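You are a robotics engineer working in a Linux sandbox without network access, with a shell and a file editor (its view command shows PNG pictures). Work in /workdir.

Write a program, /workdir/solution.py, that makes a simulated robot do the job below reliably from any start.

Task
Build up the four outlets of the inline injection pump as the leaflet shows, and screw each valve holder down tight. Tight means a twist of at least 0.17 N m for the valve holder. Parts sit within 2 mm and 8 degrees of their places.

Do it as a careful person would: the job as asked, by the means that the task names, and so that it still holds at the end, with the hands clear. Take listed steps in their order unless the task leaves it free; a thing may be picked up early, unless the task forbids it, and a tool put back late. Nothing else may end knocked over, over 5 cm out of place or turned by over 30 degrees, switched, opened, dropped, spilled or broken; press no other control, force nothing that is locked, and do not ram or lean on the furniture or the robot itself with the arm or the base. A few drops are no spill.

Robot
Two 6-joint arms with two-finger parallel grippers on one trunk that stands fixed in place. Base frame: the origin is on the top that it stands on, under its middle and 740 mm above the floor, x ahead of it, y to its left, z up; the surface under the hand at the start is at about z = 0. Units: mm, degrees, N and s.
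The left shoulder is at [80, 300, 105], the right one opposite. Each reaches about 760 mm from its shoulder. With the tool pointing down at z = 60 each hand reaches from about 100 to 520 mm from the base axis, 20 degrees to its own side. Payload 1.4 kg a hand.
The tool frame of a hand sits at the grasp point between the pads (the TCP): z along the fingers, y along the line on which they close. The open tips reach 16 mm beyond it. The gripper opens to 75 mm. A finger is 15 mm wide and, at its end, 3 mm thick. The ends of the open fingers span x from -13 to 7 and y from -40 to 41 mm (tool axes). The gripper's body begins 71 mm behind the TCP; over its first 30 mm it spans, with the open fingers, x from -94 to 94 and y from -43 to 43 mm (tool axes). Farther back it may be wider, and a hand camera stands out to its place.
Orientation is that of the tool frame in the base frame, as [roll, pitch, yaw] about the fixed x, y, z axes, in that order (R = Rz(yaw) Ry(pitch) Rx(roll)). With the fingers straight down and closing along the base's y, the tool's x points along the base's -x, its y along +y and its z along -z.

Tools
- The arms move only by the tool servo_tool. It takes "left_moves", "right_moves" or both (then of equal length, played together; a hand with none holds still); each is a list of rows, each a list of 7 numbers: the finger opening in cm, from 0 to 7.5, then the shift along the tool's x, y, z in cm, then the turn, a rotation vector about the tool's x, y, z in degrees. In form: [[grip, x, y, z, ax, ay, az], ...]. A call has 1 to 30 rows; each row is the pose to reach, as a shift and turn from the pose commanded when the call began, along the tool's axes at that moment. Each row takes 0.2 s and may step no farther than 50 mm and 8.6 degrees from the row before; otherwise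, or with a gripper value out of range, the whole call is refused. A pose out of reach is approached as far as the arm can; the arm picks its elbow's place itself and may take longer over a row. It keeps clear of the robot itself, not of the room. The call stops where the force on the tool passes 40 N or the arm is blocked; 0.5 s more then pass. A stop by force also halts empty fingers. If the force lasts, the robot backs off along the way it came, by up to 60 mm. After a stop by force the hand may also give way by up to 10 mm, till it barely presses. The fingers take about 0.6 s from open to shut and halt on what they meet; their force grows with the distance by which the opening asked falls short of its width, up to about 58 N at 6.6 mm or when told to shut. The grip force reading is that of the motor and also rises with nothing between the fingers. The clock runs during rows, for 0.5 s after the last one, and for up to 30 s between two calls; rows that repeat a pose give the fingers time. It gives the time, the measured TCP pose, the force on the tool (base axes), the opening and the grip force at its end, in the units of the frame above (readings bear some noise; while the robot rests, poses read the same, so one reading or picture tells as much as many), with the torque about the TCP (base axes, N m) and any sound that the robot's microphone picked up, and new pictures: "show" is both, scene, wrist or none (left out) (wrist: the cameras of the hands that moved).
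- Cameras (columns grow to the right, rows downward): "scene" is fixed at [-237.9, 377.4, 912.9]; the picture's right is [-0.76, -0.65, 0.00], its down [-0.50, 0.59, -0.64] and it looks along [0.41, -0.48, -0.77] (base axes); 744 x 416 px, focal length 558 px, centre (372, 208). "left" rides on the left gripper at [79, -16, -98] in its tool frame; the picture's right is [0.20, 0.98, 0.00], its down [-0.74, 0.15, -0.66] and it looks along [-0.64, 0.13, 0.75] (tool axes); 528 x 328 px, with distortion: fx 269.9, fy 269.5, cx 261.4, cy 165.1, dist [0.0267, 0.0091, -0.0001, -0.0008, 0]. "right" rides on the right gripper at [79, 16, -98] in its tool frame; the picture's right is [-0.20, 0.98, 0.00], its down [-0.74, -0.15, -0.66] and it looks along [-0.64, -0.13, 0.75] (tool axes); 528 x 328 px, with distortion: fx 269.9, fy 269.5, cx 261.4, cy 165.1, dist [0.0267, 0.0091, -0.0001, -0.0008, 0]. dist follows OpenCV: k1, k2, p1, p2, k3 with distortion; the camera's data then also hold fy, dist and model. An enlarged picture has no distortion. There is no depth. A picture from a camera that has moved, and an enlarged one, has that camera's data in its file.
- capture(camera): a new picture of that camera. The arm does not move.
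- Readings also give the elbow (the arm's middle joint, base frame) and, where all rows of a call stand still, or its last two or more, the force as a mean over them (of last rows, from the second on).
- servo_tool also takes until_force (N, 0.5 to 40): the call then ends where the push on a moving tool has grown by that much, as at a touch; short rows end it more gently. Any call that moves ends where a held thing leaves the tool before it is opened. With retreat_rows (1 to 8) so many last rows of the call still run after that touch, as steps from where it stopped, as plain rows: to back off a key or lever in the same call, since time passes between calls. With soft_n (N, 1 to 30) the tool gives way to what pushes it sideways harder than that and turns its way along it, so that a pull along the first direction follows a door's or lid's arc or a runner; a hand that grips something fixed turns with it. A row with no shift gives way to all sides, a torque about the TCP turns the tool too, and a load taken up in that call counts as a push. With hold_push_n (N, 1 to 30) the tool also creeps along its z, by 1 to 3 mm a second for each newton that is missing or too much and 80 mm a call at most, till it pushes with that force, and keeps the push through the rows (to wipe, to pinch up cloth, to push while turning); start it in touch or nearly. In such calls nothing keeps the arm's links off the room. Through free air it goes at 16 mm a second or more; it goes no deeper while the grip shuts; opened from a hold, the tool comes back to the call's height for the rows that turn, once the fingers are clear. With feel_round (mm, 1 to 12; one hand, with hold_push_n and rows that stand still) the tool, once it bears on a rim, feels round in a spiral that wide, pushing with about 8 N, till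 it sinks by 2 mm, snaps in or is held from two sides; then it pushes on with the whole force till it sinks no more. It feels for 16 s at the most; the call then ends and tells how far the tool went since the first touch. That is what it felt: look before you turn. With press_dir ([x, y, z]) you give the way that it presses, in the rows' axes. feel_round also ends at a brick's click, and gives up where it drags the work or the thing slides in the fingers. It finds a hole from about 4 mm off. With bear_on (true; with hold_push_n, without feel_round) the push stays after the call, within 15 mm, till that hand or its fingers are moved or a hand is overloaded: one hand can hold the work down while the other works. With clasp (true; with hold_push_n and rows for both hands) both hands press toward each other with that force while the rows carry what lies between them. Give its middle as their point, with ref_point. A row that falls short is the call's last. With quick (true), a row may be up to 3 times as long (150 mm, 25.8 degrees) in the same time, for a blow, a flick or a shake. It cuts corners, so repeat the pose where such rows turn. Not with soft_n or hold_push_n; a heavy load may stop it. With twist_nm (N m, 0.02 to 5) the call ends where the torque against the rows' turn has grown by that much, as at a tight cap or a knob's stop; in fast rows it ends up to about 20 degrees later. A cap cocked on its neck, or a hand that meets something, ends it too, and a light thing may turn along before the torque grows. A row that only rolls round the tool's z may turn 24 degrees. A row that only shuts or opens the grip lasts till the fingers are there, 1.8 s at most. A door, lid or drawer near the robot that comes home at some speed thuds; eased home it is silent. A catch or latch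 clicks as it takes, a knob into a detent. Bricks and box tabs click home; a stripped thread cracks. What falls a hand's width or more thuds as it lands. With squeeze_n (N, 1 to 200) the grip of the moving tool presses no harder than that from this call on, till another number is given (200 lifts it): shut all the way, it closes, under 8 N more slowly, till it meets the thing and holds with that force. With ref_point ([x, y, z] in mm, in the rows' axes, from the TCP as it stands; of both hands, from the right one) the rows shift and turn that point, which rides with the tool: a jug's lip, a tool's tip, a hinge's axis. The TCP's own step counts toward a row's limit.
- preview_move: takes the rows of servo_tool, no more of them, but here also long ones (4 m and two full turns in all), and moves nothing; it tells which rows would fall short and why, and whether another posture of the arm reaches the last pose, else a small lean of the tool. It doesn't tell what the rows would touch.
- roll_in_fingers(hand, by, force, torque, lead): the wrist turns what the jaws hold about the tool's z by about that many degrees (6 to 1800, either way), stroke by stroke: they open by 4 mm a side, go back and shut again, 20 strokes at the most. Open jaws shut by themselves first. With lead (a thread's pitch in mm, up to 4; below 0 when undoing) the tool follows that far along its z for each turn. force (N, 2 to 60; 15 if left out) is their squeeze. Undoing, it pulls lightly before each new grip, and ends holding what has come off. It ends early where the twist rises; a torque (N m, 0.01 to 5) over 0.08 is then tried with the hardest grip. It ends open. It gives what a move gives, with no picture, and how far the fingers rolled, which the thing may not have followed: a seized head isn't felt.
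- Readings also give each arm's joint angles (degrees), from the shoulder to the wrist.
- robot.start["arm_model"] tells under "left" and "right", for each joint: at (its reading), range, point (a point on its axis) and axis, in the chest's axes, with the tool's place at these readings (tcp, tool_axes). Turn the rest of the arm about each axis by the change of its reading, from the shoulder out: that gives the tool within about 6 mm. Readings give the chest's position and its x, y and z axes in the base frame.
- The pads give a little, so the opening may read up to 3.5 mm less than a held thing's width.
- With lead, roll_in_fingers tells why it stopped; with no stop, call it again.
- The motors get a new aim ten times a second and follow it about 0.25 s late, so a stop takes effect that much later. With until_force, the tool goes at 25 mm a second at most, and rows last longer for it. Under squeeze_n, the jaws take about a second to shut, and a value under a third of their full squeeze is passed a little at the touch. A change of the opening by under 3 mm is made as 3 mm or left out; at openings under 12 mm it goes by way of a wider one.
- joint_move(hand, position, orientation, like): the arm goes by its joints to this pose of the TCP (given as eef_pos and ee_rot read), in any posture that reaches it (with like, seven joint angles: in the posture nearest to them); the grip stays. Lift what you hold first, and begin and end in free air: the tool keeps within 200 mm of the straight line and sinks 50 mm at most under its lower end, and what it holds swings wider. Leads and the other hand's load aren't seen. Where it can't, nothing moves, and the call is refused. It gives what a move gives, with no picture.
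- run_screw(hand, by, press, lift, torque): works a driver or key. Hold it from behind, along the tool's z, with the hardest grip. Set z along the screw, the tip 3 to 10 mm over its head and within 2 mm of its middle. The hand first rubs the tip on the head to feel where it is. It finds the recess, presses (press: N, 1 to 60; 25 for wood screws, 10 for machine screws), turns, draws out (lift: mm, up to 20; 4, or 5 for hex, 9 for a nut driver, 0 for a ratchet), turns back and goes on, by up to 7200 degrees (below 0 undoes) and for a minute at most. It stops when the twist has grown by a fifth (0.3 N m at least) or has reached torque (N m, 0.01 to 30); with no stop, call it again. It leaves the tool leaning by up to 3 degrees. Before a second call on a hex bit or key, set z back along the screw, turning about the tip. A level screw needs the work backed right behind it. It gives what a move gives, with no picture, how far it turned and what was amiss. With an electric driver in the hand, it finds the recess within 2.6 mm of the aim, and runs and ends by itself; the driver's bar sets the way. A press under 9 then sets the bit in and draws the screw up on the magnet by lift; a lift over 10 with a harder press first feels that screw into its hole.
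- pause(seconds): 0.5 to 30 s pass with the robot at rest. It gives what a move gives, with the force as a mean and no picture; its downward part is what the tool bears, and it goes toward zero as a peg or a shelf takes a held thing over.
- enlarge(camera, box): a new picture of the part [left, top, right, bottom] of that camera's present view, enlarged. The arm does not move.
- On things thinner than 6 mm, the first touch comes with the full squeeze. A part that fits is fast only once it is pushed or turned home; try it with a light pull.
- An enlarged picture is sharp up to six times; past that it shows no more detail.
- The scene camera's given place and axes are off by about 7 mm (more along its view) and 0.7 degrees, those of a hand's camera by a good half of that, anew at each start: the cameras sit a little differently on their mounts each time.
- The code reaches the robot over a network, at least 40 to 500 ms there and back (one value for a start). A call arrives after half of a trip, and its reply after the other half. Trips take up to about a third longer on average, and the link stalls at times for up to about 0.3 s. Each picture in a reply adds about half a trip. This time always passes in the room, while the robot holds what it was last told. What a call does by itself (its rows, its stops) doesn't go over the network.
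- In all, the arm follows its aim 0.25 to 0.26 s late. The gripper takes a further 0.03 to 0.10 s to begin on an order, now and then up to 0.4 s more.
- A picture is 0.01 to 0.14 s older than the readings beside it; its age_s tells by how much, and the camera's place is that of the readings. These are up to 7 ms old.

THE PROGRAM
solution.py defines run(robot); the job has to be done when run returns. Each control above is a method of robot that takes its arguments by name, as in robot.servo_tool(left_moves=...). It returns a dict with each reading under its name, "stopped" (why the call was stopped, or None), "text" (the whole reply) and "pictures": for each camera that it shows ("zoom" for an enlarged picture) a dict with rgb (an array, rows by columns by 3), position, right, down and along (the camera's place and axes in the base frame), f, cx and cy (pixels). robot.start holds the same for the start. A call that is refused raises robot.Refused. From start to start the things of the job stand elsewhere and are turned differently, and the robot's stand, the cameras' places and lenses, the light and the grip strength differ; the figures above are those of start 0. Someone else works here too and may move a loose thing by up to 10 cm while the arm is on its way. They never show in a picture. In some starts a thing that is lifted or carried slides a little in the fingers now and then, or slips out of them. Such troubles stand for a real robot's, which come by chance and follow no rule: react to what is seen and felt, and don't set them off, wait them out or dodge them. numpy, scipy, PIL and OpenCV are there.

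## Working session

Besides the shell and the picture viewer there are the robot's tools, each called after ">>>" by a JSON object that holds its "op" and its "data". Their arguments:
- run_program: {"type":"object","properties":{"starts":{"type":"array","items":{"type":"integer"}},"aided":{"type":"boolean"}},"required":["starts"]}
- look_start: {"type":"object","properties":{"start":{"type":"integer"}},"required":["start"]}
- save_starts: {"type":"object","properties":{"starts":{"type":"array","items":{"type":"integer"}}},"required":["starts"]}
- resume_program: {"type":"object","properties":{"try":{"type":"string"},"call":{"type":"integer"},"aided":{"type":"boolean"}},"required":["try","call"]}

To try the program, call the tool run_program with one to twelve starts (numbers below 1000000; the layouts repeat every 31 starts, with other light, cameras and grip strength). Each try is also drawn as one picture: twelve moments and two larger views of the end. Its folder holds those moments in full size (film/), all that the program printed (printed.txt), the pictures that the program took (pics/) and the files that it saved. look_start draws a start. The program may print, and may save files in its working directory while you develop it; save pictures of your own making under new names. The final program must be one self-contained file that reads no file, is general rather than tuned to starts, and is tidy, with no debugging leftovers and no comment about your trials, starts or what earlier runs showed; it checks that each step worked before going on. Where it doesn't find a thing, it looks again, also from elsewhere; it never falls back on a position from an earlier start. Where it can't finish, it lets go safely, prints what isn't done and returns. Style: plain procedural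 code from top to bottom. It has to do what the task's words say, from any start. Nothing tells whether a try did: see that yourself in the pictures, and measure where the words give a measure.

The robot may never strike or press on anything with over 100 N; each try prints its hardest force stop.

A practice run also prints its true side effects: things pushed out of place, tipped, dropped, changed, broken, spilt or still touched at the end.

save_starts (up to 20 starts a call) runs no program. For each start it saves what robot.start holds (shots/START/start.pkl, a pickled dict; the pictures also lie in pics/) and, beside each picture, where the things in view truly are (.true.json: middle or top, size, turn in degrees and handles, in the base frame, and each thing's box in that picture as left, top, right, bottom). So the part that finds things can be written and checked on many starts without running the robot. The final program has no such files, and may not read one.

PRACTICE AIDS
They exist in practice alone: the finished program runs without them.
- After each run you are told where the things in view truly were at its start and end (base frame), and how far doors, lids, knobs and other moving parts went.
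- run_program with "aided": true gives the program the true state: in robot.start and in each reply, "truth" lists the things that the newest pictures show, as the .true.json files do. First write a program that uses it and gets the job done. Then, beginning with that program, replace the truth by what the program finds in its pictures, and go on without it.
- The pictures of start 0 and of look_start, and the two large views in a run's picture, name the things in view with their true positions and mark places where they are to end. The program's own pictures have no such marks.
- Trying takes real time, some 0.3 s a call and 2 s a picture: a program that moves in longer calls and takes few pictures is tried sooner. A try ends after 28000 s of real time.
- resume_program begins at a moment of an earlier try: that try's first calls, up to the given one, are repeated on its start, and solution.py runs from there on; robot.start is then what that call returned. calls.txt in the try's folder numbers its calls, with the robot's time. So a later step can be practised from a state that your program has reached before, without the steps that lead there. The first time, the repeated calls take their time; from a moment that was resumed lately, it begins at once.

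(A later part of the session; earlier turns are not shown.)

```bash
cd /workdir && cat src/f_looks.py src/g_survey.py
```

```text
# ---------------------------------------------------------------- looking with the hand camera

def hand_picture(raw, q, width):
    pic = prepare(raw, tool_at(q) @ S.camera)
    pic.q, pic.width = q, width
    return aim(pic)


def aim(pic, T=None):
    """Set the picture's camera, and the fingers in front of it, by the present calibration or by a tool's pose."""
    T = tool_at(pic.q) if T is None else T
    pic.camera, pic.cover = T @ S.camera, [(T, fingers(round(pic.width), 1.2))]
    return pic


def pictures(point=None, zoom=3.0):
    """The hand camera's present picture, and an enlarged one round the point."""
    hand = S.arm.hand
    raw = S.reply['pictures'].get(hand) or S.robot.capture(camera=hand)['pictures'][hand]
    pics = [hand_picture(raw, S.q, S.width)]
    if point is not None:
        size = np.array(pics[0].rgb.shape[1::-1])
        middle = np.clip(project(pics[0], point), size / zoom / 2, size - size / zoom / 2)
        corners = np.r_[middle - size / zoom / 2, middle + size / zoom / 2]
        pics.append(hand_picture(S.robot.enlarge(camera=hand, box=corners.tolist())['pictures']['zoom'], S.q, S.width))
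    return pics


def find_fingers(pics):
    """Set where the camera is on the hand, by the fingers' outline in pictures with the same opening."""
    edges = []
    for s in (1, -1):
        y = pics[0].width / 2 + 0.07
        edges += line((5.5, s * y, 15.5), (-5, s * y, 15.5)) + line((-6.5, s * y, 14.3), (-21, s * y, -5.3))
        edges += line((6.43, s * (y + 3.26), 12.5), (6.69, s * (y + 5.87), -2.5))
        edges += line((6.2, s * (y + 0.4), 15.6), (6.5, s * (y + 2.2), 15.9)) * 2
    form = shape(edges, [], step=0.8)
    mean = SimpleNamespace(**vars(pics[0]))
    mean.im = np.percentile([features(pic.rgb, 0.7) for pic in pics], 70, axis=0).astype('f4') * np.float32([1, 0, 0])
    mean.gx, mean.gy = gradients(mean.im)
    mean.camera, mean.cover = S.camera, []
    points, ways = outline(edges, 1.5, np.zeros(3))
    normals = normals_of(mean, points, ways)[1]
    shifts = np.stack(np.meshgrid(*[np.arange(-10, 10.1, 1.0)] * 3), -1).reshape(-1, 3)
    g = contrast(mean, project(mean, points[:, None] + shifts), normals)
    start = pose(shifts[(g / (g + 0.05)).mean(0).argmax()])
    found = fit([mean], [(start, form)], [], start, (3, 3, 3, 0.2, 0.2, 0.2), (1.5, 1, 1, 0.7, 0.7, 0.7))
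    S.camera = inv(found.motion @ start) @ S.camera
    return found.score


def held_thing():
    return [(tool() @ inv(S.hold), S.held.kind.form)] if S.held else []


def locate(pics, anchor, wide=0.0):
    """Correct the tool's pose by the pump or the board in the pictures, searching as wide as given. Gives the fit."""
    own = [p for p in S.parts if p.anchor is anchor is S.board]
    shown = [(anchor.pose, anchor.form)] + [(pose_of(p), p.kind.form) for p in own]
    others = [(pose_of(p), p.kind.form) for p in S.parts if p.anchor and not p.anchor is anchor is S.board]
    others += [(a.pose, a.form) for a in (S.pump, S.board) if a is not anchor] + held_thing()
    T, start = tool_at(pics[0].q), np.eye(4)
    if wide:
        start = align(pics[0], shown, others, wide)
        found = fit(pics, [(start @ P, form) for P, form in shown], others, start @ T, (8, 8, 8, 3, 3, 3),
                    (5, 4, 4, 3, 3, 2, 2, 1.5, 1, 0.7, 0.7))
    else:
        found = fit(pics, shown, others, T, (1.5, 1.5, 1.5, 0.15, 0.15, 0.15), (3, 2, 1.5, 1, 0.7, 0.4))
    found.good = found.score > 0.35 and found.count > 60
    if found.good:
        S.fix = inv(found.motion @ start) @ S.fix
        spread = inv(found.info + np.eye(6) * 1e-2) * 2 + PLAY
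        found.sighting = SimpleNamespace(q=pics[0].q, anchor=anchor, weight=inv(spread),
                                         tool=inv(anchor.pose) @ tool_at(pics[0].q))
        for pic in pics:
            aim(pic).doubt = 0.25
    return found


def locate_nearer(pics, point):
    """Correct the tool's pose by whichever of pump and board is nearer to the point and shows."""
    for anchor in sorted((S.pump, S.board), key=lambda a: norm(a.pose[:2, 3] - point[:2])):
        if locate(pics, anchor).good:
            break
    return pics


def look(anchor, point, zoom=3.0, learn=False):
    """Pictures round the point, with the tool's pose corrected by the anchor. To learn keeps that for calibrating."""
    pics = pictures(point, zoom)
    if anchor is S.table:
        return locate_nearer(pics, point)
    found = locate(pics, anchor)
    if not found.good:
        found = locate(pics, anchor, 4)
    if not found.good:
        S.moved = anchor
        raise RuntimeError(f'the {anchor.name} is not where it was')
    if learn:
        S.sightings.append(found.sighting)
    return pics


def shows(pic, points, screens):
    """How well the picture shows each point: not behind the screens, and less at its rim, from afar or at a slant."""
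    eye, seen = pic.camera[:3, 3], in_view(pic, points)
    if seen.any():
        seen[seen] = ~hidden(points[seen], eye, screens + pic.cover)
    uv = project(pic, points)
    inside = np.minimum(uv, pic.rgb.shape[1::-1] - uv).min(1).clip(0, 45) / 45
    return seen * inside * unit(eye - points)[:, 2].clip(0) ** 1.5 * np.minimum(1, 280 / norm(eye - points, axis=1))


def best_view(point, distances, worth, earlier, wary):
    """The way to the posture, unlike the earlier pictures', whose view of the point has most worth, or None.

    A wary view keeps high over all that is not known yet, and over the holders to come.
    """
    S.fix, options = np.eye(4), []
    rays = unit(np.array([(0, -0.37, 1), (0, -0.17, 1), (-0.45, -0.33, 1), (0.45, -0.33, 1)]))
    for turn, lean in itertools.product(range(-105, 106, 35), range(-24, 37, 12)):
        R = flat(0, 0, 0, bearing(point)) @ pose(turn=(0, -lean, 0)) @ flat(0, 0, 0, turn) @ FLIP
        turned_by = [norm(untwist(inv(R) @ tool_at(pic.q))[3:]) for pic in earlier]
        for ray, distance in itertools.product(rays, distances):
            T = pose(point - apply(R @ S.camera, ray * distance)) @ R
            eye = aim(S.lens, T).camera[:3, 3]
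            novelty = min([1] + [0.1 + wary * angle / 70 + 1.5 * norm(unit(pic.camera[:3, 3] - point) - unit(eye - point))
                                 for pic, angle in zip(earlier, turned_by)])
            if apply(T, (0, 0, TIP))[2] > 110 * wary:
                options.append((novelty * worth(S.lens), T))
    points, solids = hand_points(75), obstacles() + unseen() + [(S.pump.pose, CROWN)] * wary
    for merit, T in sorted(options, key=lambda option: -option[0]):
        q = joints_for(T, None, 3.0) if merit > 0 else None
        way = q is not None and clearance(q, points, solids, 12 + 10 * wary) >= 1 and route(q, 75)
        if way:
            return way
    return None


def views_of(points, count, distances, screens, zoom=None, slant=None):
    """The pictures of the points from up to count postures, if asked from about a slant. With a zoom they are near
    views, and enlarged too."""
    views, middle = [], points.mean(0)

    def worth(pic):
        off = 0 if slant is None else np.degrees(np.arccos(unit(pic.camera[:3, 3] - middle)[2])) - slant
        return shows(pic, points, screens).sum() / (1 + (off / 7) ** 2)

    for _ in range(count):
        way = best_view(middle, distances, worth, [view[0] for view in views], not zoom)
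        if way:
            follow(way, None if S.held else 75, show='wrist')
            views.append(pictures(middle, zoom) if zoom else pictures())
    return views


def register(views, point):
    """Set the cameras of several views as well as the pump or the board in them allows."""
    for pics in views:
        S.fix = np.eye(4)
        locate_nearer([aim(pic) for pic in pics], point)
    S.fix = np.eye(4)
    return views


def middle_of(k, T):
    return apply(T, (0, 0, k.height / 2))


def refit(pics, part, T, sigma, reaches):
    """Fit a part that is not held, starting from pose T. The motions are along level axes through its middle."""
    found = fit(pics, [(T, part.kind.form)], things(part), pose(middle_of(part.kind, T)), sigma, reaches)
    found.pose = found.motion @ T
    return found


def outline_score(pic, T, form):
    """How well the picture shows the outline of a thing at pose T against what is behind it."""
    uv, normals = normals_of(pic, *seen_edges(pic, [(T, form)], things()))
    hull = cv2.convexHull(project(pic, apply(T, form.corners)).astype('f4'))
    outer = [cv2.pointPolygonTest(hull, p, True) < 2 for p in uv]
    return support(pic, uv, normals)[outer].sum() / (sum(outer) + 3) if any(outer) else 0.0


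def check_hold(pics):
    """See whether the held part has slid or turned in the fingers, and go by that from now on."""
    k, T = S.held.kind, tool() @ inv(S.hold)

    def fit_from(slide, sigma):
        start = T @ pose((0, 0, k.waist)) @ twist(slide) @ pose((0, 0, -k.waist))
        found = fit(pics, [(start, k.form)], things(), start @ pose((0, 0, k.waist)), sigma, (2, 1.5, 1, 0.6, 0.4))
        found.pose = found.motion @ start
        found.slid = norm(middle_of(k, found.pose) - middle_of(k, T))
        found.tipped = lean_of(inv(T) @ found.pose)
        found.merit = found.score + outline_score(pics[-1], found.pose, k.form) - 0.03 * found.slid - 0.01 * found.tipped
        return found

    best = fit_from(np.zeros(6), (0.6, 0.3, 0.6, 0.5, 1.5, 2))
    if best.score < 0.5:
        slides = [(x, 0, z, 0, pivot, 0) for x in (-3, 0, 3) for z in (-5, -2.5, 0, 2.5) for pivot in (-12, 0, 12)]
        other = max((fit_from(slide, (2, 0.3, 2, 1, 6, 8)) for slide in slides), key=lambda found: found.merit)
        best = other if other.merit > best.merit + 0.2 else best
    if best.score > 0.4 and (best.slid > 1.0 or best.tipped > 1.5 + 30 / k.height):
        S.hold = inv(best.pose) @ tool()


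# ---------------------------------------------------------------- finding the work

def kind(name, form, colour, height, home, width, waist, bite, gates, release, seat, play, rests, slack):
    """colour: its brightness and colour contrasts, less those of the table.
    home: the row on the board and the height of the foot there.
    width, waist, bite: the fingers close on that width at that height, and their tips reach so far beyond it.
    gates, release, seat: the foot's heights over the pump where it may catch, where it is let go and where it sits.
    play: how much higher it may seem in a picture and still be in place.
    rests: the leans at which it rests on a flat top. slack: the lean from which it falls back on its foot."""
    return SimpleNamespace(**locals(), reversible=form is WASHER or form is SPRING)


BLACK, STEEL, COPPER, BRASS = (-1.15, -0.19, -0.08), (-0.45, -0.13, -0.04), (-0.45, 0.66, -0.14), (-0.45, 0.57, 0.24)
KINDS = [kind('pump barrel', BARREL, BLACK, 47.3, (-78, 12), 22, 43, 5, (0, -22.5), -34, -60, 6, (0, 85.4, 180), 3),
         kind('delivery valve', VALVE, STEEL, 22.3, (-22, 12), 14, 11.3, 4.3, (0,), -5.5, -12.7, 3, (0, 109), 28),
         kind('copper washer', WASHER, COPPER, 2, (30, 20), 22, 1, 2.3, (9.5, 5), 0.6, -8.5, 3.5, (0,), 45),
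         kind('valve spring', SPRING, BLACK, 19, (80, 12), 11.5, 13, 5, (9.5,), 4, 3.3, 7.5, (0, 90), 14),
         kind('valve holder', HOLDER, BRASS, 47, None, 22, 27, 5, (22, 3.5), -1.4, -7, 7.5, (0, 90), 10)]
SQUEEZE = 35


def bore(i, z=0.0, yaw=0.0):
    return S.pump.pose @ flat(BORES[i], 0, z, yaw)


def scene_pictures():
    """The scene camera's view, in four enlarged pieces."""
    h, w = S.robot.start['pictures']['scene']['rgb'].shape[:2]
    boxes = [[x * w, y * h, (x + 0.53) * w, (y + 0.53) * h] for x in (0, 0.47) for y in (0, 0.47)]
    return [prepare(S.robot.enlarge(camera='scene', box=b)['pictures']['zoom']) for b in boxes]


def spot(pics, anchor, centre, half, yaws):
    """Set the pump's or the board's rough pose from the pictures."""
    T = sweep(pics, anchor.form, np.r_[centre[:2], anchor.height], half, 3, yaws)
    found = fit(pics, [(T, anchor.form)], [], T, (5, 5, 0.1, 0.5, 0.5, 3), (5, 4, 3))
    anchor.pose = anchor.spotted = level(found.motion @ T, anchor.height)


def face_pump(pics):
    """Turn the pump's pose round if its governor, which has the colour of its top, shows at the other end."""
    top, governor = grid((0, 0), (100, 0), 50, 0)[0], grid((-128, 0), (10, 20), 5, -15).reshape(-1, 3)
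    poses, misfits = [S.pump.pose, S.pump.pose @ flat(0, 0, 0, 180)], []
    for T in poses:
        misfit = [1.0]
        for pic in pics:
            a, b = (p[in_view(pic, p) & ~hidden(p, pic.camera[:3, 3], pic.cover)]
                    for p in (apply(T, top), apply(T, governor)))
            if len(a):
                misfit += list(norm((colours(pic, b) - np.median(colours(pic, a), 0)) * (0.3, 1, 1), axis=1))
        misfits.append(np.mean(np.minimum(misfit, 0.4)))
    S.pump.pose = S.pump.spotted = poses[np.argmin(misfits)]


def overviews(anchor):
    half, z = ((90, 90), 25) if anchor is S.board else ((110, 22), 1)
    points = apply(anchor.pose, grid((0, 0), half, 22, z).reshape(-1, 3))
    screens = [(a.pose, a.form) for a in (S.pump, S.board) if a is not anchor]
    return [view[0] for view in views_of(points, 4, (200, 240, 290), screens)]


def surroundings(pics):
    """More pictures, so that with the given ones they show the work and the table all round it."""
    places = CELLS[::5, ::5].reshape(-1, 3)
    places = places[(distances(places, things(), 200) < 170) & (norm(places - foot_of(S.arm), axis=1) < 500)]
    places[:, 2] = floor_under(places) + 6
    places = places[(distances(places, obstacles()) > 3) & (places[:, 0] > 0)]
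    screens, near, more = things()[:2] + furniture(), norm(places[:, None] - places, axis=2) < 100, []
    wanted = np.prod([1 - shows(aim(pic), places, screens) for pic in pics], axis=0)
    while len(more) < 12 and (near @ wanted).max() > 5:
        patch = near[(near @ wanted).argmax()]
        way = best_view(np.average(places, 0, wanted * patch), (250, 310),
                        lambda pic: wanted * (0.3 + patch) @ shows(pic, places, screens), [], True)
        if way:
            follow(way, 75, show='wrist')
            more += pictures()
            wanted *= 1 - shows(more[-1], places, screens)
        wanted[patch] *= 0.7
    return more


def measure(pics, reaches):
    """Calibrate on pictures of the pump and the board, which may show so many degrees off, round by round."""
    earlier = S.sightings
    for reach in reaches:
        S.sightings = list(earlier)
        for pic, anchor in itertools.product(pics, (S.pump, S.board)):
            S.fix = np.eye(4)
            found = locate([aim(pic)], anchor, reach)
            if found.score > 0.55 and found.count > (200 if anchor is S.pump else 800):
                S.sightings.append(found.sighting)
        calibrate()
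    for anchor in (S.pump, S.board):
        need(sum(s.anchor is anchor for s in S.sightings) > 1, f'the {anchor.name} was not found')


def find_again(anchor):
    """Find the pump or the board after it has been moved."""
    former = SimpleNamespace(**vars(anchor))
    for s in S.sightings:
        if s.anchor is anchor:
            s.anchor = former
    yaws = yaw_of(anchor.pose) + np.arange(-45, 46, 3.0)
    spot(overviews(anchor) + scene_pictures(), anchor, anchor.pose[:3, 3], (130, 130), yaws)
    measure(overviews(anchor), (6, 4))


def choose_arm(hand):
    S.arm, S.other = arm_of(hand), arm_of('left' if hand == 'right' else 'right')
    raw = S.robot.start['pictures'][hand]
    note(S.robot.start)
    S.camera = inv(reading()) @ from_axes(raw['right'], raw['down'], raw['along'], raw['position'])
    S.lens, S.aim = hand_picture(raw, S.q, 75), S.q


def make_room():
    """Draw the hand on the pump's side back from the leaflets, and swing the other aside if it is near the board."""
    hands = ('left', 'right') if S.pump.pose[1, 3] < 0 else ('right', 'left')
    for hand, back, aside in zip(hands, ((-30, 0, 110), (-100, 0, 50)), (55, 0)):
        choose_arm(hand)
        if not aside or abs(foot_of(S.arm)[1] - S.board.pose[1, 3]) < 420:
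            q = within_reach(pose(back) @ tool(), S.q)
            follow([S.q, q, q - (aside, 0, 0, 0, 0, 0)])


def survey():
    """Find the pump and the board, and calibrate the arm and its camera on them."""
    pics = scene_pictures()
    for anchor in (S.pump, S.board):
        spot(pics, anchor, (300, 0), (250, 820), np.arange(0, 360, 4.0))
    face_pump(pics)
    make_room()
    seen = overviews(S.board) + overviews(S.pump)
    find_fingers(seen)
    measure(seen, (10, 4, 3))
    more = surroundings(seen)
    measure(more, (4,))
    S.before = [aim(pic) for pic in seen + more]
    map_table(S.before)
    search(S.before)
    S.at_first = things()[2:]


def begin(robot):
    S.robot, S.cal, S.fix, S.held, S.sightings = robot, np.zeros(len(EXPECTED)), np.eye(4), None, []
    S.opening, S.bare, S.taken, S.moved, S.barred, S.back = 75, False, False, None, [], 0
    S.last_seen, S.knocked, S.in_vain = None, False, []
    choose_arm('right')
    S.table = SimpleNamespace(name='table', pose=np.eye(4))
    S.pump = SimpleNamespace(name='pump', form=PUMP, height=PUMP_TOP, pose=None)
    S.board = SimpleNamespace(name='parts board', form=BOARD, height=0.0, pose=None)
    S.parts = [SimpleNamespace(kind=k, anchor=k.home and S.board, place=k.home and flat(k.home[0], v, k.home[1]),
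                               bore=None, done=False, tries=0, misses=0) for k in KINDS for v in COLUMNS]


# ---------------------------------------------------------------- the bare table

CELL = 5.0
CELLS = grid((200, 0), (350, 850), CELL, 0)


def map_table(pics):
    """Mark where the pictures show bare table, and where they show only something else."""
    places, shown = CELLS.reshape(-1, 3), []
    for pic in pics:
        eye = pic.camera[:3, 3]
        seen = in_view(pic, places) & (norm(places - eye, axis=1) < 2.2 * eye[2])
        seen[seen] = ~hidden(places[seen] + (0, 0, 1), eye, things() + pic.cover)
        uv = project(pic, CELLS)
        rough = cv2.dilate(np.sqrt((pic.gx ** 2 + pic.gy ** 2).sum(2)), None)
        shown.append((seen.reshape(CELLS.shape[:2]), sample(cv2.blur(pic.im, (3, 3)), uv), sample(rough, uv)))
    if S.bare is False:
        near = distances(places, things()).reshape(CELLS.shape[:2]) < 50
        S.beige = np.median(np.vstack([colour[seen & near] for seen, colour, _ in shown]), 0)
    for seen, colour, rough in shown:
        plain = (norm((colour - S.beige) * (0.08, 1, 1), axis=2) < 0.09) & (rough < 0.05)
        S.bare, S.taken = S.bare | seen & plain, S.taken | seen & ~plain


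def over_clutter(points):
    """Whether any of the points is low over a part of the table that is not bare."""
    cells = np.round((points[points[:, 2] < 40, :2] - CELLS[0, 0, :2]) / CELL).astype(int)
    clutter = cv2.morphologyEx((S.taken & ~S.bare).astype('u1'), cv2.MORPH_OPEN, np.ones((3, 3)))
    return clutter[cells[:, 1].clip(0, len(clutter) - 1), cells[:, 0].clip(0, len(clutter[0]) - 1)].any()


def free_spots(count):
    """Places on the bare table, in easy reach and with room about them, the best first."""
    bare = cv2.morphologyEx(S.bare.astype('u1'), cv2.MORPH_CLOSE, np.ones((2, 2)))
    room = cv2.distanceTransform(bare, cv2.DIST_L2, 3) * CELL
    reach = norm(CELLS - foot_of(S.arm), axis=2)
    usable = (room > 22) & (reach > 150) & (reach < 400)
    solids = [(T, form) for T, form in obstacles() if form is not TABLE]
    if usable.any():
        room[usable] = np.minimum(room[usable] + 10, distances(CELLS[usable] + (0, 0, 5), solids))
    merit, spots = np.where(usable & (room > 30), room - np.abs(reach - 240) / 5, -np.inf), []
    while len(spots) < count and merit.max() > -np.inf:
        spots.append(CELLS[np.unravel_index(merit.argmax(), merit.shape)])
        merit[norm(CELLS - spots[-1], axis=2) < 45] = -np.inf
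    return spots
```

```bash
cd /workdir && cat src/h_plan.py src/m_main.py
```

```text
# ---------------------------------------------------------------- planning grips
# A hold is the tool's pose in the frame of the part between the fingers. The fingers close along the part's y and may
# be tilted about that line: for reach, or to take up a part that lies.

TILTS = [0] + [s * tilt for tilt in (4, 8, 12, 16, 20, 25, 30, 36, 42, 48, 55, 63, 72, 85, 100, 115, 130, 150)
               for s in (1, -1)]
NO_WAY = (np.inf, None)


def cheapest(options):
    return min(options, key=lambda option: option[0], default=NO_WAY)


def ranked(options):
    return sorted((option for option in options if option[0] < np.inf), key=lambda option: option[0])


def hold_of(k, tilt, share=1.0, roll=0, waist=None):
    """The hold at a tilt, with a share of the full bite, at the part's waist or at another height. Tilted fingers take
    a washer near their lower corner."""
    aside = np.clip(-tilt / 4, -3, 3) if k.form is WASHER else 0
    return pose((0, 0, waist or k.waist), (0, -tilt, 0)) @ FLIP @ pose((aside - 0.4, 0, share * k.bite - TIP), (0, 0, roll))


def styles(k):
    """The ways to lay the fingers on a kind of part, the plainest first: tilt, roll, and the height and width there.

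    From the side, a valve is taken by its flange. Any part can be taken by its ends, and a holder by its neck.
    """
    by_side = [(tilt, 0, *((2.2, 22) if k.form is VALVE and abs(tilt) > 30 else (k.waist, k.width))) for tilt in TILTS]
    by_ends = [(90, roll, k.height / 2, k.height) for roll in (90, -90)]
    return by_side + by_ends + [(tilt, 0, 43.5, 12) for tilt in TILTS[:21] if k.form is HOLDER]


def cost_of(T, rises, points, solids):
    """How awkward the tool's pose and the rises above it are; infinite if out of reach or without room. A part is
    never held just as planned, so more is asked before it is taken than after."""
    if T[2, 2] > -0.4 or abs(wrap(bearing(T[:3, 3]) - yaw_of(T) + 180)) > 135:
        return np.inf
    if distances(apply(shifted(T, rises[0]), points[::3]), solids).min() < 0:
        return np.inf
    q, room, spare = None, 2.5, 10
    for height in rises:
        q = joints_for(shifted(T, height), q, 1.0 if S.held else 3.0)
        if q is None:
            return np.inf
        room, spare = min(room, clearance(q, points, solids, 0.8)), min(spare, np.abs(q - S.arm.limits).min())
        if room < (0.25 if S.held else 0.55):
            return np.inf
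    return 10 / room ** 2 + 10 / spare ** 2 + (q[5] / 100) ** 2


def out_of_sight(k, P, T):
    """The share of a part at pose P that the pump hides from the camera as the tool comes down to pose T."""
    top = apply(P, k.form.corners[::7] + (0, 0, 0.5))
    return np.mean([hidden(top, apply(shifted(T, height), S.camera[:3, 3]), things()[:1]) for height in (0, 50)])


def opening_for(k, width):
    return width + (11 if k.form is HOLDER else 8)


def permitted(T, opening):
    """Whether the robot lets the tool come down to pose T and a little beyond, if that folds the arm tightly."""
    q = within_reach(pose(3 * unit(foot_of(S.arm) - T[:3, 3]) - (0, 0, 3)) @ T)
    return q[2] < 125 or allowed([S.q, raised(q, 150, 170), raised(q, 90, 0), q], opening)


def grips(k, P, solids, most_tilt=180):
    """The ways to take a part at pose P, the straightest first: cost, turn of the part's frame, hold and width."""
    lean = lean_of(P)
    turns = [flat(0, 0, 0, yaw + np.degrees(np.arctan2(P[2, 1], P[2, 0])) * (lean >= 30)) for yaw in range(0, 360, 10)]
    if k.reversible and lean > 60:
        turns += [pose((0, 0, k.height)) @ FLIP @ turn for turn in turns]
    turns = [turn for turn in turns if abs((P @ turn)[2, 1]) < 0.55]
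    for tilt, roll, waist, width in styles(k):
        by_flats = k.form is HOLDER and lean < 30 and width == k.width
        points = np.vstack([hand_points(opening_for(k, width)), hand_points(width - 2)[:48]])
        for share in (1.0, 0.6, 0.25) if abs(tilt) <= most_tilt else ():
            hold = hold_of(k, tilt, share, roll, waist)
            options = ranked((cost_of(P @ turn @ hold, (1, 15, 36)[:2 + (k.form is BARREL)], points, solids)
                              + 30 * (P @ turn)[2, 1] ** 2 + 20 * out_of_sight(k, P, P @ turn @ hold), turn)
                             for turn in turns[::6 if by_flats else 1])
            cost, turn = next((option for option in options[:6]
                               if permitted(P @ option[1] @ hold, opening_for(k, width))), NO_WAY)
            if cost < np.inf:
                yield cost + (abs(tilt) + abs(roll)) / 3 + 8 * (1 - share), turn, hold, width
                break


def lowest_finger(hold):
    points = apply(hold, hand_points(22))
    return points[norm(points[:, :2], axis=1) < 32, 2].min()


def release_height(k, hold):
    return max(k.release, 0.4 - lowest_finger(hold))


def swing(i, hold, solids):
    """The longest row of yaws, falling, through which the hand can turn a holder in bore i."""
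    points, rows = hand_points(33), [[]]
    for yaw in bearing(bore(i)[:3, 3]) - yaw_of(S.pump.pose) + np.arange(130, -131, -10):
        if cost_of(bore(i, 0, yaw) @ hold, (-6, 3), points, solids) < np.inf:
            rows[-1].append(yaw)
        else:
            rows.append([])
    return max(rows, key=len)


def into_bore(k, hold, i, solids):
    """The cost and the best yaw for setting a part that is held so into bore i."""
    release, points = release_height(k, hold), hand_points(k.width + 8)
    if release > k.gates[-1] - (0.5 if S.held else 1.5):
        return NO_WAY
    if k.form is HOLDER:
        yaws = swing(i, hold, solids)
        likings = [(yaw, max(0, 120 - yaw + yaws[-1]) / 10) for yaw in yaws[:-6]]
    else:
        likings = [(yaw, (wrap(yaw - 90) / 60) ** 2) for yaw in range(0, 360, 10)]
    return cheapest((cost_of(bore(i, 0, yaw) @ hold, (release + 1.2, k.gates[0] + 7), points, solids) + liking, yaw)
                    for yaw, liking in likings)


def places_aside(k, hold, leans, solids):
    """The poses on the bare table at which a part that is held so can be set down at one of the leans."""
    points, spots = hand_points(32), free_spots(8)
    for lean in np.copysign(leans, hold[0, 2]):
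        for place in spots:
            poses = [pose(place) @ resting(k, lean, heading) for heading in range(0, 360, 15)]
            for _, P in ranked((cost_of(P @ hold, (1.5, 25), points, solids), P) for P in poses):
                if not over_clutter(apply(P @ hold, points)) and permitted(P @ hold, 32):
                    yield P


def place_to_stand(k, hold, solids):
    return next(places_aside(k, hold, (0, k.slack / 2, k.slack), solids), None)


def place_to_lie(k, hold, solids):
    """The place to lay the part down from which it is best taken up so as to stand it."""
    places = itertools.islice(places_aside(k, hold, k.rests[1:2], solids), 30)
    options = ranked((cost, P, next_hold) for P in places
                     for cost, _, next_hold, _ in itertools.islice(grips(k, P, solids, 50 + k.slack), 3))
    return next((P for _, P, next_hold in options if place_to_stand(k, next_hold, solids) is not None), None)


def grips_on(part, solids):
    """The ways to take the part where it is. One that seems to have sunk into its top is taken to rest on it."""
    corners = apply(pose_of(part), part.kind.form.corners)
    low = corners[corners[:, 2] < corners[:, 2].min() + 1]
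    sunk = np.median(floor_under(low) - low[:, 2])
    if 0 < sunk < 7:
        part.place = shifted(part.place, sunk + 0.4)
    return grips(part.kind, pose_of(part), solids)


def grip_for_bore(part, i):
    """How to grip the part so that it goes into bore i, or None."""
    solids, best = obstacles(part), NO_WAY
    for cost, *grip in grips_on(part, solids):
        tilt = lean_of(grip[1] @ FLIP)
        if best[0] < 5 + tilt / 3 or tilt > 60 or grip[2] < part.kind.width:
            break
        cost += into_bore(part.kind, grip[1], i, solids)[0]
        best = cheapest([best, (cost, grip)])
    return best[1]


def grip_to_set_aside(part):
    """How to grip the part so that it can be set down to be gripped anew, or None."""
    solids = obstacles(part)
    options = ranked(grips_on(part, solids))[:6]
    for place_for, (_, *grip) in itertools.product((place_to_stand, place_to_lie), options):
        if place_for(part.kind, grip[1], solids) is not None:
            return grip
    return None


# ---------------------------------------------------------------- the job

def take_one(k, i):
    """Take the nearest part of a kind that can be gripped for bore i, or else one that can be gripped at all."""
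    S.fix, free = np.eye(4), [p for p in S.parts if p.kind is k and p.anchor and p.bore is None]
    need(free, f'no {k.name} is to be found')
    free.sort(key=lambda p: (p.tries // 2, norm(pose_of(p)[:3, 3] - foot_of(S.arm))))
    for direct, part in itertools.product((True, False), free):
        grip = grip_for_bore(part, i) if direct else grip_to_set_aside(part)
        if grip:
            part.tries += 1
            return take(part, *grip)
    S.barred = []
    lose(part, 'lies where the fingers cannot get at it')


def advance():
    """Do the next piece of the job: all four of a kind before the next kind, the far bore first. False when done."""
    for p in S.parts:
        if p.bore is not None and not p.done:
            (screw if p.kind.form is HOLDER else confirm)(p)
            return True
    stage, _, i = min((sum(p.bore == i for p in S.parts), -norm(bore(i)[:2, 3] - S.board.pose[:2, 3]), i)
                      for i in range(4))
    if stage == len(KINDS):
        return False
    k = KINDS[stage]
    if not S.held:
        for spring in [p for p in S.parts if p.bore == i and p.kind.form is SPRING]:
            confirm(spring)
        take_one(k, i)
    cost, yaw = into_bore(k, S.hold, i, obstacles())
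    if cost < np.inf and S.held.kind is k and S.held.misses < 2:
        fit_part(i, yaw)
    else:
        tries = S.held.tries
        set_aside()
        need(tries < 6, f'a {k.name} is hard to get into bore {i + 1}')
    return True


def recover(point):
    """After a trouble at the point: draw the hand out and up, and see anew where things are."""
    if not S.held and S.opening < 40:
        let_go(S.width + 8)
    rise(max(15, floor_under(point[None])[0] + (55 if S.held else 30) - fingertips()[2]))
    if S.moved:
        anchor, S.moved = S.moved, None
        find_again(anchor)
    if S.last_seen is not None and missing():
        place, S.last_seen = S.last_seen, None
        examine(place)
    if not S.held and (missing() or S.knocked):
        S.knocked = False
        take_stock(point)


def build():
    """Work on till the job is done or too much has gone wrong."""
    trouble_at, troubles = None, 0
    for _ in range(160):
        try:
            if trouble_at is not None:
                recover(trouble_at)
                trouble_at = None
            if not advance():
                return
        except Exception as trouble:
            print(f'Trouble: {trouble}.')
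            trouble_at, troubles = fingertips(), troubles + 1
            need(troubles < 20, 'too much has gone wrong')


def withdraw():
    """Set down what is held, and take the hand clear of the work."""
    if S.held:
        set_aside()
    travel(pose(foot_of(S.arm) + (210, 0, 215)) @ FLIP, 75)


def run(robot):
    begin(robot)
    for steps in ((survey, build), (withdraw,)):
        try:
            for step in steps:
                step()
        except Exception as trouble:
            print(f'Stopped: {trouble}.')
    for i in range(4):
        lacking = [k.name for k in KINDS[sum(p.bore == i for p in S.parts):]]
        if lacking:
            print(f'Not done: outlet {i + 1} lacks its {", ".join(lacking)}.')
        elif not all(p.done for p in S.parts if p.bore == i):
            print(f'Not done: the valve holder of outlet {i + 1} is not tight.')
```

```bash
cd /workdir && cat src/i_handle.py
```

```text
# ---------------------------------------------------------------- taking and setting down

def put(part, T):
    """Note the part's pose. On the board it goes with the board."""
    u, v, _ = apply(inv(S.board.pose), middle_of(part.kind, T))
    part.anchor, part.bore = S.board if abs(u) < 100 and abs(v) < 95 else S.table, None
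    part.place, S.back = inv(part.anchor.pose) @ T, max(S.back, T[0, 3] + 30)


def lose(part, how):
    """Give up what is known of the part's place, so that it is looked for anew."""
    S.last_seen, S.in_vain, part.anchor, part.bore = middle_of(part.kind, pose_of(part)), [], None, None
    raise RuntimeError(f'a {part.kind.name} {how}')


def watch(part, first=False, shift=np.eye(4)):
    """Look at a part that is about to be taken, and note just where it is. On the table it is its own landmark."""
    k, T, on_table = part.kind, shift @ pose_of(part), part.anchor is S.table
    if on_table and not first:
        pics = pictures(middle_of(k, T), 2.6)
    else:
        pics = look(part.anchor, middle_of(k, T), 2.6, first)
    if first:
        T = pose((apply(align(pics[1], [(T, k.form)], things(part), 3), middle_of(k, T)) - middle_of(k, T)) * (1, 1, 0)) @ T
    found = refit(pics, part, T, (1.5, 1.5, 0.7 if on_table else 0.05, 0.2, 0.2, 4), (2.5, 2, 1.5, 1, 0.6, 0.4))
    part.place = inv(part.anchor.pose) @ found.pose
    return found.score > 0.33 or found.count < 20


def take(part, turn, hold, width):
    """Line the open fingers up with the part by eye, close them and lift it. Tips that come down to the top on which it
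    rests may meet that a little early."""
    k, goal = part.kind, pose_of(part) @ turn @ hold
    early = max(0, 1.5 - distances(apply(goal, hand_points(width + 4)[:16]), obstacles(part)).min())
    over = max(apply(pose_of(part), k.form.corners)[:, 2].max() + 10, 70) - apply(goal, (0, 0, TIP))[2]
    travel(shifted(goal, over), opening_for(k, width), show='wrist')
    there = watch(part, first=True)
    if there:
        play(straight(shifted(pose_of(part) @ turn @ hold, 5)))
    for leeway in (1, 1.2, 1.4, 1.6, 1.8):
        if there:
            settle(pose_of(part) @ turn @ hold, 0.8 + early)
            there = watch(part)
        error = untwist(inv(pose_of(part) @ turn @ hold) @ tool())
        short = -error[2] - early
        if norm(error[:2]) < leeway and max(error[2], short) < leeway * k.bite / 4.5:
            break
    if not there:
        lose(part, 'is not where it was')
    need(norm(error[:2]) < 2.6 and error[2] < 2.6 and short < k.bite / 2, f'the fingers did not get round a {k.name}')
    clamp(width, show='wrist')
    need(-3.5 < S.width - width < 4, f'the fingers did not close on a {k.name}')
    off_centre = apply(inv(tool()) @ pose_of(part) @ turn @ hold, (0, 0, TIP - k.bite))[1]
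    watch(part, shift=pose(-off_centre * tool()[:3, 1]))
    S.hold = inv(pose_of(part) @ turn) @ tool()
    S.held, part.anchor, part.misses = part, None, 0
    rise(36 if k.form is BARREL else 15)


def carry(goal):
    """Take the held part to the goal: low as far as a free spot on the way, so as not to go high over other parts."""
    S.fix = np.eye(4)
    here, there = tool()[:3, 3], goal[:3, 3]
    detour, place = cheapest((norm((p - here)[:2]) + norm((p - there)[:2]) - norm((there - here)[:2]), p)
                             for p in free_spots(14))
    way = None
    if detour < 200 and floor_under(here[None])[0] > 0:
        turned_with_arm = flat(*place[:2], here[2], bearing(place) - bearing(here)) @ pose(-here) @ tool()
        low = route(within_reach(turned_with_arm), S.width)
        way = low and route(within_reach(goal), S.width, low[:-1])
    if way:
        follow(way, show='wrist')
    else:
        travel(goal, show='wrist')


def set_aside():
    """Set the held part down on the bare table, standing if that can be done, and see how it has come to rest."""
    k, solids = S.held.kind, obstacles()
    P = place_to_stand(k, S.hold, solids)
    if P is None:
        P = place_to_lie(k, S.hold, solids)
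    need(P is not None, f'there is no place to set a {k.name} down')
    travel(shifted(P @ S.hold, 15), show='wrist')
    check_hold(look(S.table, middle_of(k, P) + (0, 0, 15), 2.3))
    creep(P @ S.hold)
    let_go(S.width + 10)
    rise(k.height + 10)
    need(examine(middle_of(k, P)), f'a {k.name} that was set down is not there')


# ---------------------------------------------------------------- into the bore

PECKS = [(0, 0), (0, 0)] + [(r * np.cos(a), 0.7 * r * np.sin(a)) for r in (1.1, 2.3)
                            for a in np.radians((0, 180, 60, 240, 120, 300))]


def foot_in_bore(i):
    """Look at the held part over bore i. Gives where its foot is, from the middle of the mouth."""
    check_hold(look(S.pump, apply(tool(), (0, 0, TIP + 4)), 2.4))
    return (inv(bore(i)) @ tool() @ inv(S.hold))[:3, 3]


def lower(i, yaw):
    """Lower the held part into bore i. Where it catches it is drawn back and tried a little to the side."""
    k, part = S.held.kind, S.held
    part.misses += 1
    carry(bore(i, k.gates[0] + 7, yaw) @ S.hold)
    check_hold(look(S.pump, apply(tool(), (0, 0, TIP + 4)), 2.4, learn=True))
    for gate in k.gates:
        for x, y in PECKS:
            aim_at = bore(i, 0, yaw) @ pose((x, y, 0))
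            for _ in range(2):
                settle(shifted(aim_at, gate + 2.5) @ S.hold)
                if norm(foot_in_bore(i)[:2] - apply(inv(bore(i)), aim_at[:3, 3])[:2]) < 0.8:
                    break
            depth = max(gate - 3.5, release_height(k, S.hold))
            creep(shifted(aim_at, depth) @ S.hold, show='wrist')
            foot = foot_in_bore(i)
            if k.form is HOLDER and gate == k.gates[-1] and foot[2] > depth + 1.5:
                stir(shifted(aim_at, depth + 0.8) @ S.hold, show='wrist')
                foot = foot_in_bore(i)
            if foot[2] < depth + 1.5 and (gate > k.gates[-1] or norm(foot[:2]) < 2.1):
                break
            rise(3)
        else:
            raise RuntimeError(f'a {k.name} does not go into bore {i + 1}')
    if depth > release_height(k, S.hold) + 0.5:
        creep(shifted(aim_at, release_height(k, S.hold)) @ S.hold)


def seat(part, i):
    part.anchor, part.bore, part.done, part.place = S.pump, i, False, flat(BORES[i], 0, part.kind.seat)
    S.barred = []


def washer_height(pic, part):
    """How far over its seat the washer is, by where the picture shows copper. Infinite if none shows in the bore."""
    eye, mouth, overlaps = pic.camera[:3, 3], bore(part.bore), []
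    places = apply(mouth, grid((0, 0), (17, 17), 0.5, 0).reshape(-1, 3))
    red = sample(pic.rgb, project(pic, places)[None])[0] @ (1, 0, -1) * (colours(pic, places)[:, 1] > S.beige[1] + 0.25)
    copper = red > 0.55 * np.percentile(red, 97)
    for height in np.arange(0, 15, 1.5):
        points = eye + (places - eye) * (mouth[2, 3] - 7 + height - eye[2]) / (mouth[2, 3] - eye[2])
        face = (abs(norm(points[:, :2] - mouth[:2, 3], axis=1) - 9.3) < 1.85) & ~hidden(points, eye, things(part))
        overlaps.append((np.sum(face & copper) / (np.sum(face | copper) + 1), height))
    overlap, height = max(overlaps)
    return height if overlap > 0.4 else np.inf


def sits(part):
    """Look into the part's bore at a slant. Tells whether it sits there as it should."""
    rim = apply(bore(part.bore), polygon(9, -7, 12))
    for pics in views_of(rim, 1, (150, 180), things()[:1], 4, 19):
        if not locate(pics, S.pump).good:
            return False
        if part.kind.form is WASHER:
            return washer_height(pics[1], part) < part.kind.play
        found = refit(pics, part, pose_of(part), (0.4, 0.4, 2, 1, 1, 0.01), (3, 2, 1, 0.6, 0.4))
        return found.score * plausible(pics[1:], part, found.pose) > 0.45 and found.x[2] < part.kind.play
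    return False


def tap(part, liked):
    """Press a valve or a washer that has caught in the mouth down with the fingertips, one each side of the valve.
    They come at about the liked yaw."""
    i, points, solids, options = part.bore, hand_points(17.5), obstacles(part), []
    for tilt, yaw in itertools.product((0, 4, 8, 12, 16), range(0, 360, 15)):
        hold = hold_of(KINDS[2], tilt)
        touch = bore(i, -lowest_finger(hold), yaw) @ hold
        options.append((cost_of(touch, (2, 18), points, solids) + tilt / 2 + (wrap(yaw - liked, 180) / 15) ** 2, touch))
    cost, touch = cheapest(options)
    if cost < np.inf:
        travel(shifted(touch, 24), 17.5, show='wrist')
        look(S.pump, bore(i)[:3, 3])
        settle(shifted(touch, 18))
        look(S.pump, bore(i)[:3, 3])
        creep(shifted(touch, -1.5))
        rise(25)


def confirm(part):
    """See that a part that has been set into its bore sits there. If it does not, find where it is."""
    k, i, part.done = part.kind, part.bore, True
    if sits(part):
        return
    for yaw in (90, 150) if k.form is VALVE or k.form is WASHER else ():
        tap(part, yaw)
        if sits(part):
            return
    part.anchor = part.bore = None
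    found = examine(bore(i)[:3, 3])
    need(found and found.bore == i, f'a {k.name} does not sit in bore {i + 1}')
    found.done = True


def fit_part(i, yaw):
    """Set the held part into bore i and let go."""
    part, k = S.held, S.held.kind
    lower(i, yaw)
    if k.form is HOLDER:
        return start_thread(i, yaw)
    let_go(k.width + 7)
    seat(part, i)
    rise(k.height - k.waist + 15)
    calibrate()


# ---------------------------------------------------------------- screwing

PITCH = 1.5


def arc(i, hold, start, end):
    """Joint angles that take the hand about bore i from one (height, yaw) of the holder to another."""
    steps = [S.q]
    for z, yaw in np.linspace(start, end, int(abs(end[1] - start[1]) / 7) + 2)[1:]:
        steps.append(joints_for(bore(i, z, yaw) @ hold, steps[-1], 0.0))
        need(steps[-1] is not None, 'a turn is out of reach')
    return steps[1:]


def turn_holder(i, hold, z, angle, **options):
    """Turn the gripped holder clockwise by the angle, following its thread. Gives its height and yaw after that."""
    start = yaw_of(inv(bore(i)) @ tool() @ inv(hold))
    play(arc(i, hold, (z, start), (z - PITCH * angle / 360, start - angle)), **options)
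    end = start - angle + wrap(yaw_of(inv(bore(i)) @ tool() @ inv(hold)) - start + angle)
    return z - PITCH * (start - end) / 360, end


def start_thread(i, yaw):
    """Give the held holder, which bears on its thread, a first turn before letting go."""
    part, last = S.held, min(swing(i, S.hold, obstacles()) + [yaw - 10])
    z, end = turn_holder(i, S.hold, part.kind.release, min(120, yaw - last), twist_nm=0.3)
    let_go(33)
    seat(part, i)
    part.place = flat(BORES[i], 0, z + 0.5, end)


def watch_holder(part, learn=False):
    """Look at a holder in its bore. Gives its height and the yaw of its flats."""
    pics = look(S.pump, middle_of(part.kind, pose_of(part)), 2.3, learn)
    found = max((refit(pics, part, pose_of(part) @ flat(0, 0, 0, yaw), (0.2, 0.2, 1, 0.2, 0.2, 6), (2, 1.5, 1, 0.6, 0.4))
                 for yaw in (0, 20, 40)), key=lambda found: found.score)
    if found.score < 0.35:
        lose(part, 'is not in its bore')
    seen = inv(S.pump.pose) @ found.pose
    part.place = flat(BORES[part.bore], 0, seen[2, 3], yaw_of(seen))
    return seen[2, 3], yaw_of(seen)


def twist_felt():
    return S.reply[S.arm.hand + '_moment'][2]


def screw(part):
    """Screw a holder down stroke by stroke, and then in small steps till its twist is well over what is asked."""
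    i, k, solids = part.bore, part.kind, obstacles(part)
    holds = [hold_of(k, tilt) for tilt in (0, 4, 8, 12, 16, 20, 25)]
    _, hold, yaws = cheapest((n - min(len(yaws), 19), hold, yaws)
                             for n, hold in enumerate(holds) for yaws in [swing(i, hold, solids)])
    need(len(yaws) > 8, f'the hand cannot turn a holder in bore {i + 1}')
    z, flats = part.place[2, 3], yaw_of(part.place)
    now = inv(bore(i, z)) @ tool() @ inv(hold)
    if norm(apply(now, (0, 0, k.waist)) - (0, 0, k.waist)) > 8 or S.width < 30:
        travel(bore(i, z + 32, yaws[0] - (yaws[0] - flats) % 60) @ hold, 33, show='wrist')
        z, flats = watch_holder(part)
        now = flat(0, 0, 0, yaws[0] - (yaws[0] - flats) % 60)
    play(straight(bore(i, z, yaw_of(now)) @ hold))
    for stroke in range(40):
        start = yaws[0] + 2 - (yaws[0] + 2 - flats) % 60
        now = yaws[0] - 130 + wrap(yaw_of(inv(bore(i)) @ tool() @ inv(hold)) - yaws[0] + 130)
        back, wary = arc(i, hold, (z, now), (z, start)), stroke % 5 == 0 or stroke == 1
        play(back + rocking(back[-1]), show='wrist' if wary else 'none')
        if wary:
            z, flats = watch_holder(part, learn=True)
            start += wrap(flats - start, 60)
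            settle(bore(i, z, start) @ hold, 1.5)
        clamp(k.width)
        idle = twist_felt()
        z, flats = turn_holder(i, hold, z, min(180, start - yaws[-1]), twist_nm=0.3)
        while S.reply['stopped'] or twist_felt() - idle > 0.12:
            flats = flats + 360 * round((start - 90 - flats) / 360)
            part.done = z < k.seat + 1.5 and twist_felt() - idle > 0.34
            if part.done or flats < yaws[-1] or S.width > k.width + 1:
                break
            z, flats = turn_holder(i, hold, z, 5)
        let_go(33)
        part.place = flat(BORES[i], 0, z, flats)
        if part.done:
            rise(35)
            return calibrate()
    raise RuntimeError(f'the valve holder in bore {i + 1} does not get tight')
```

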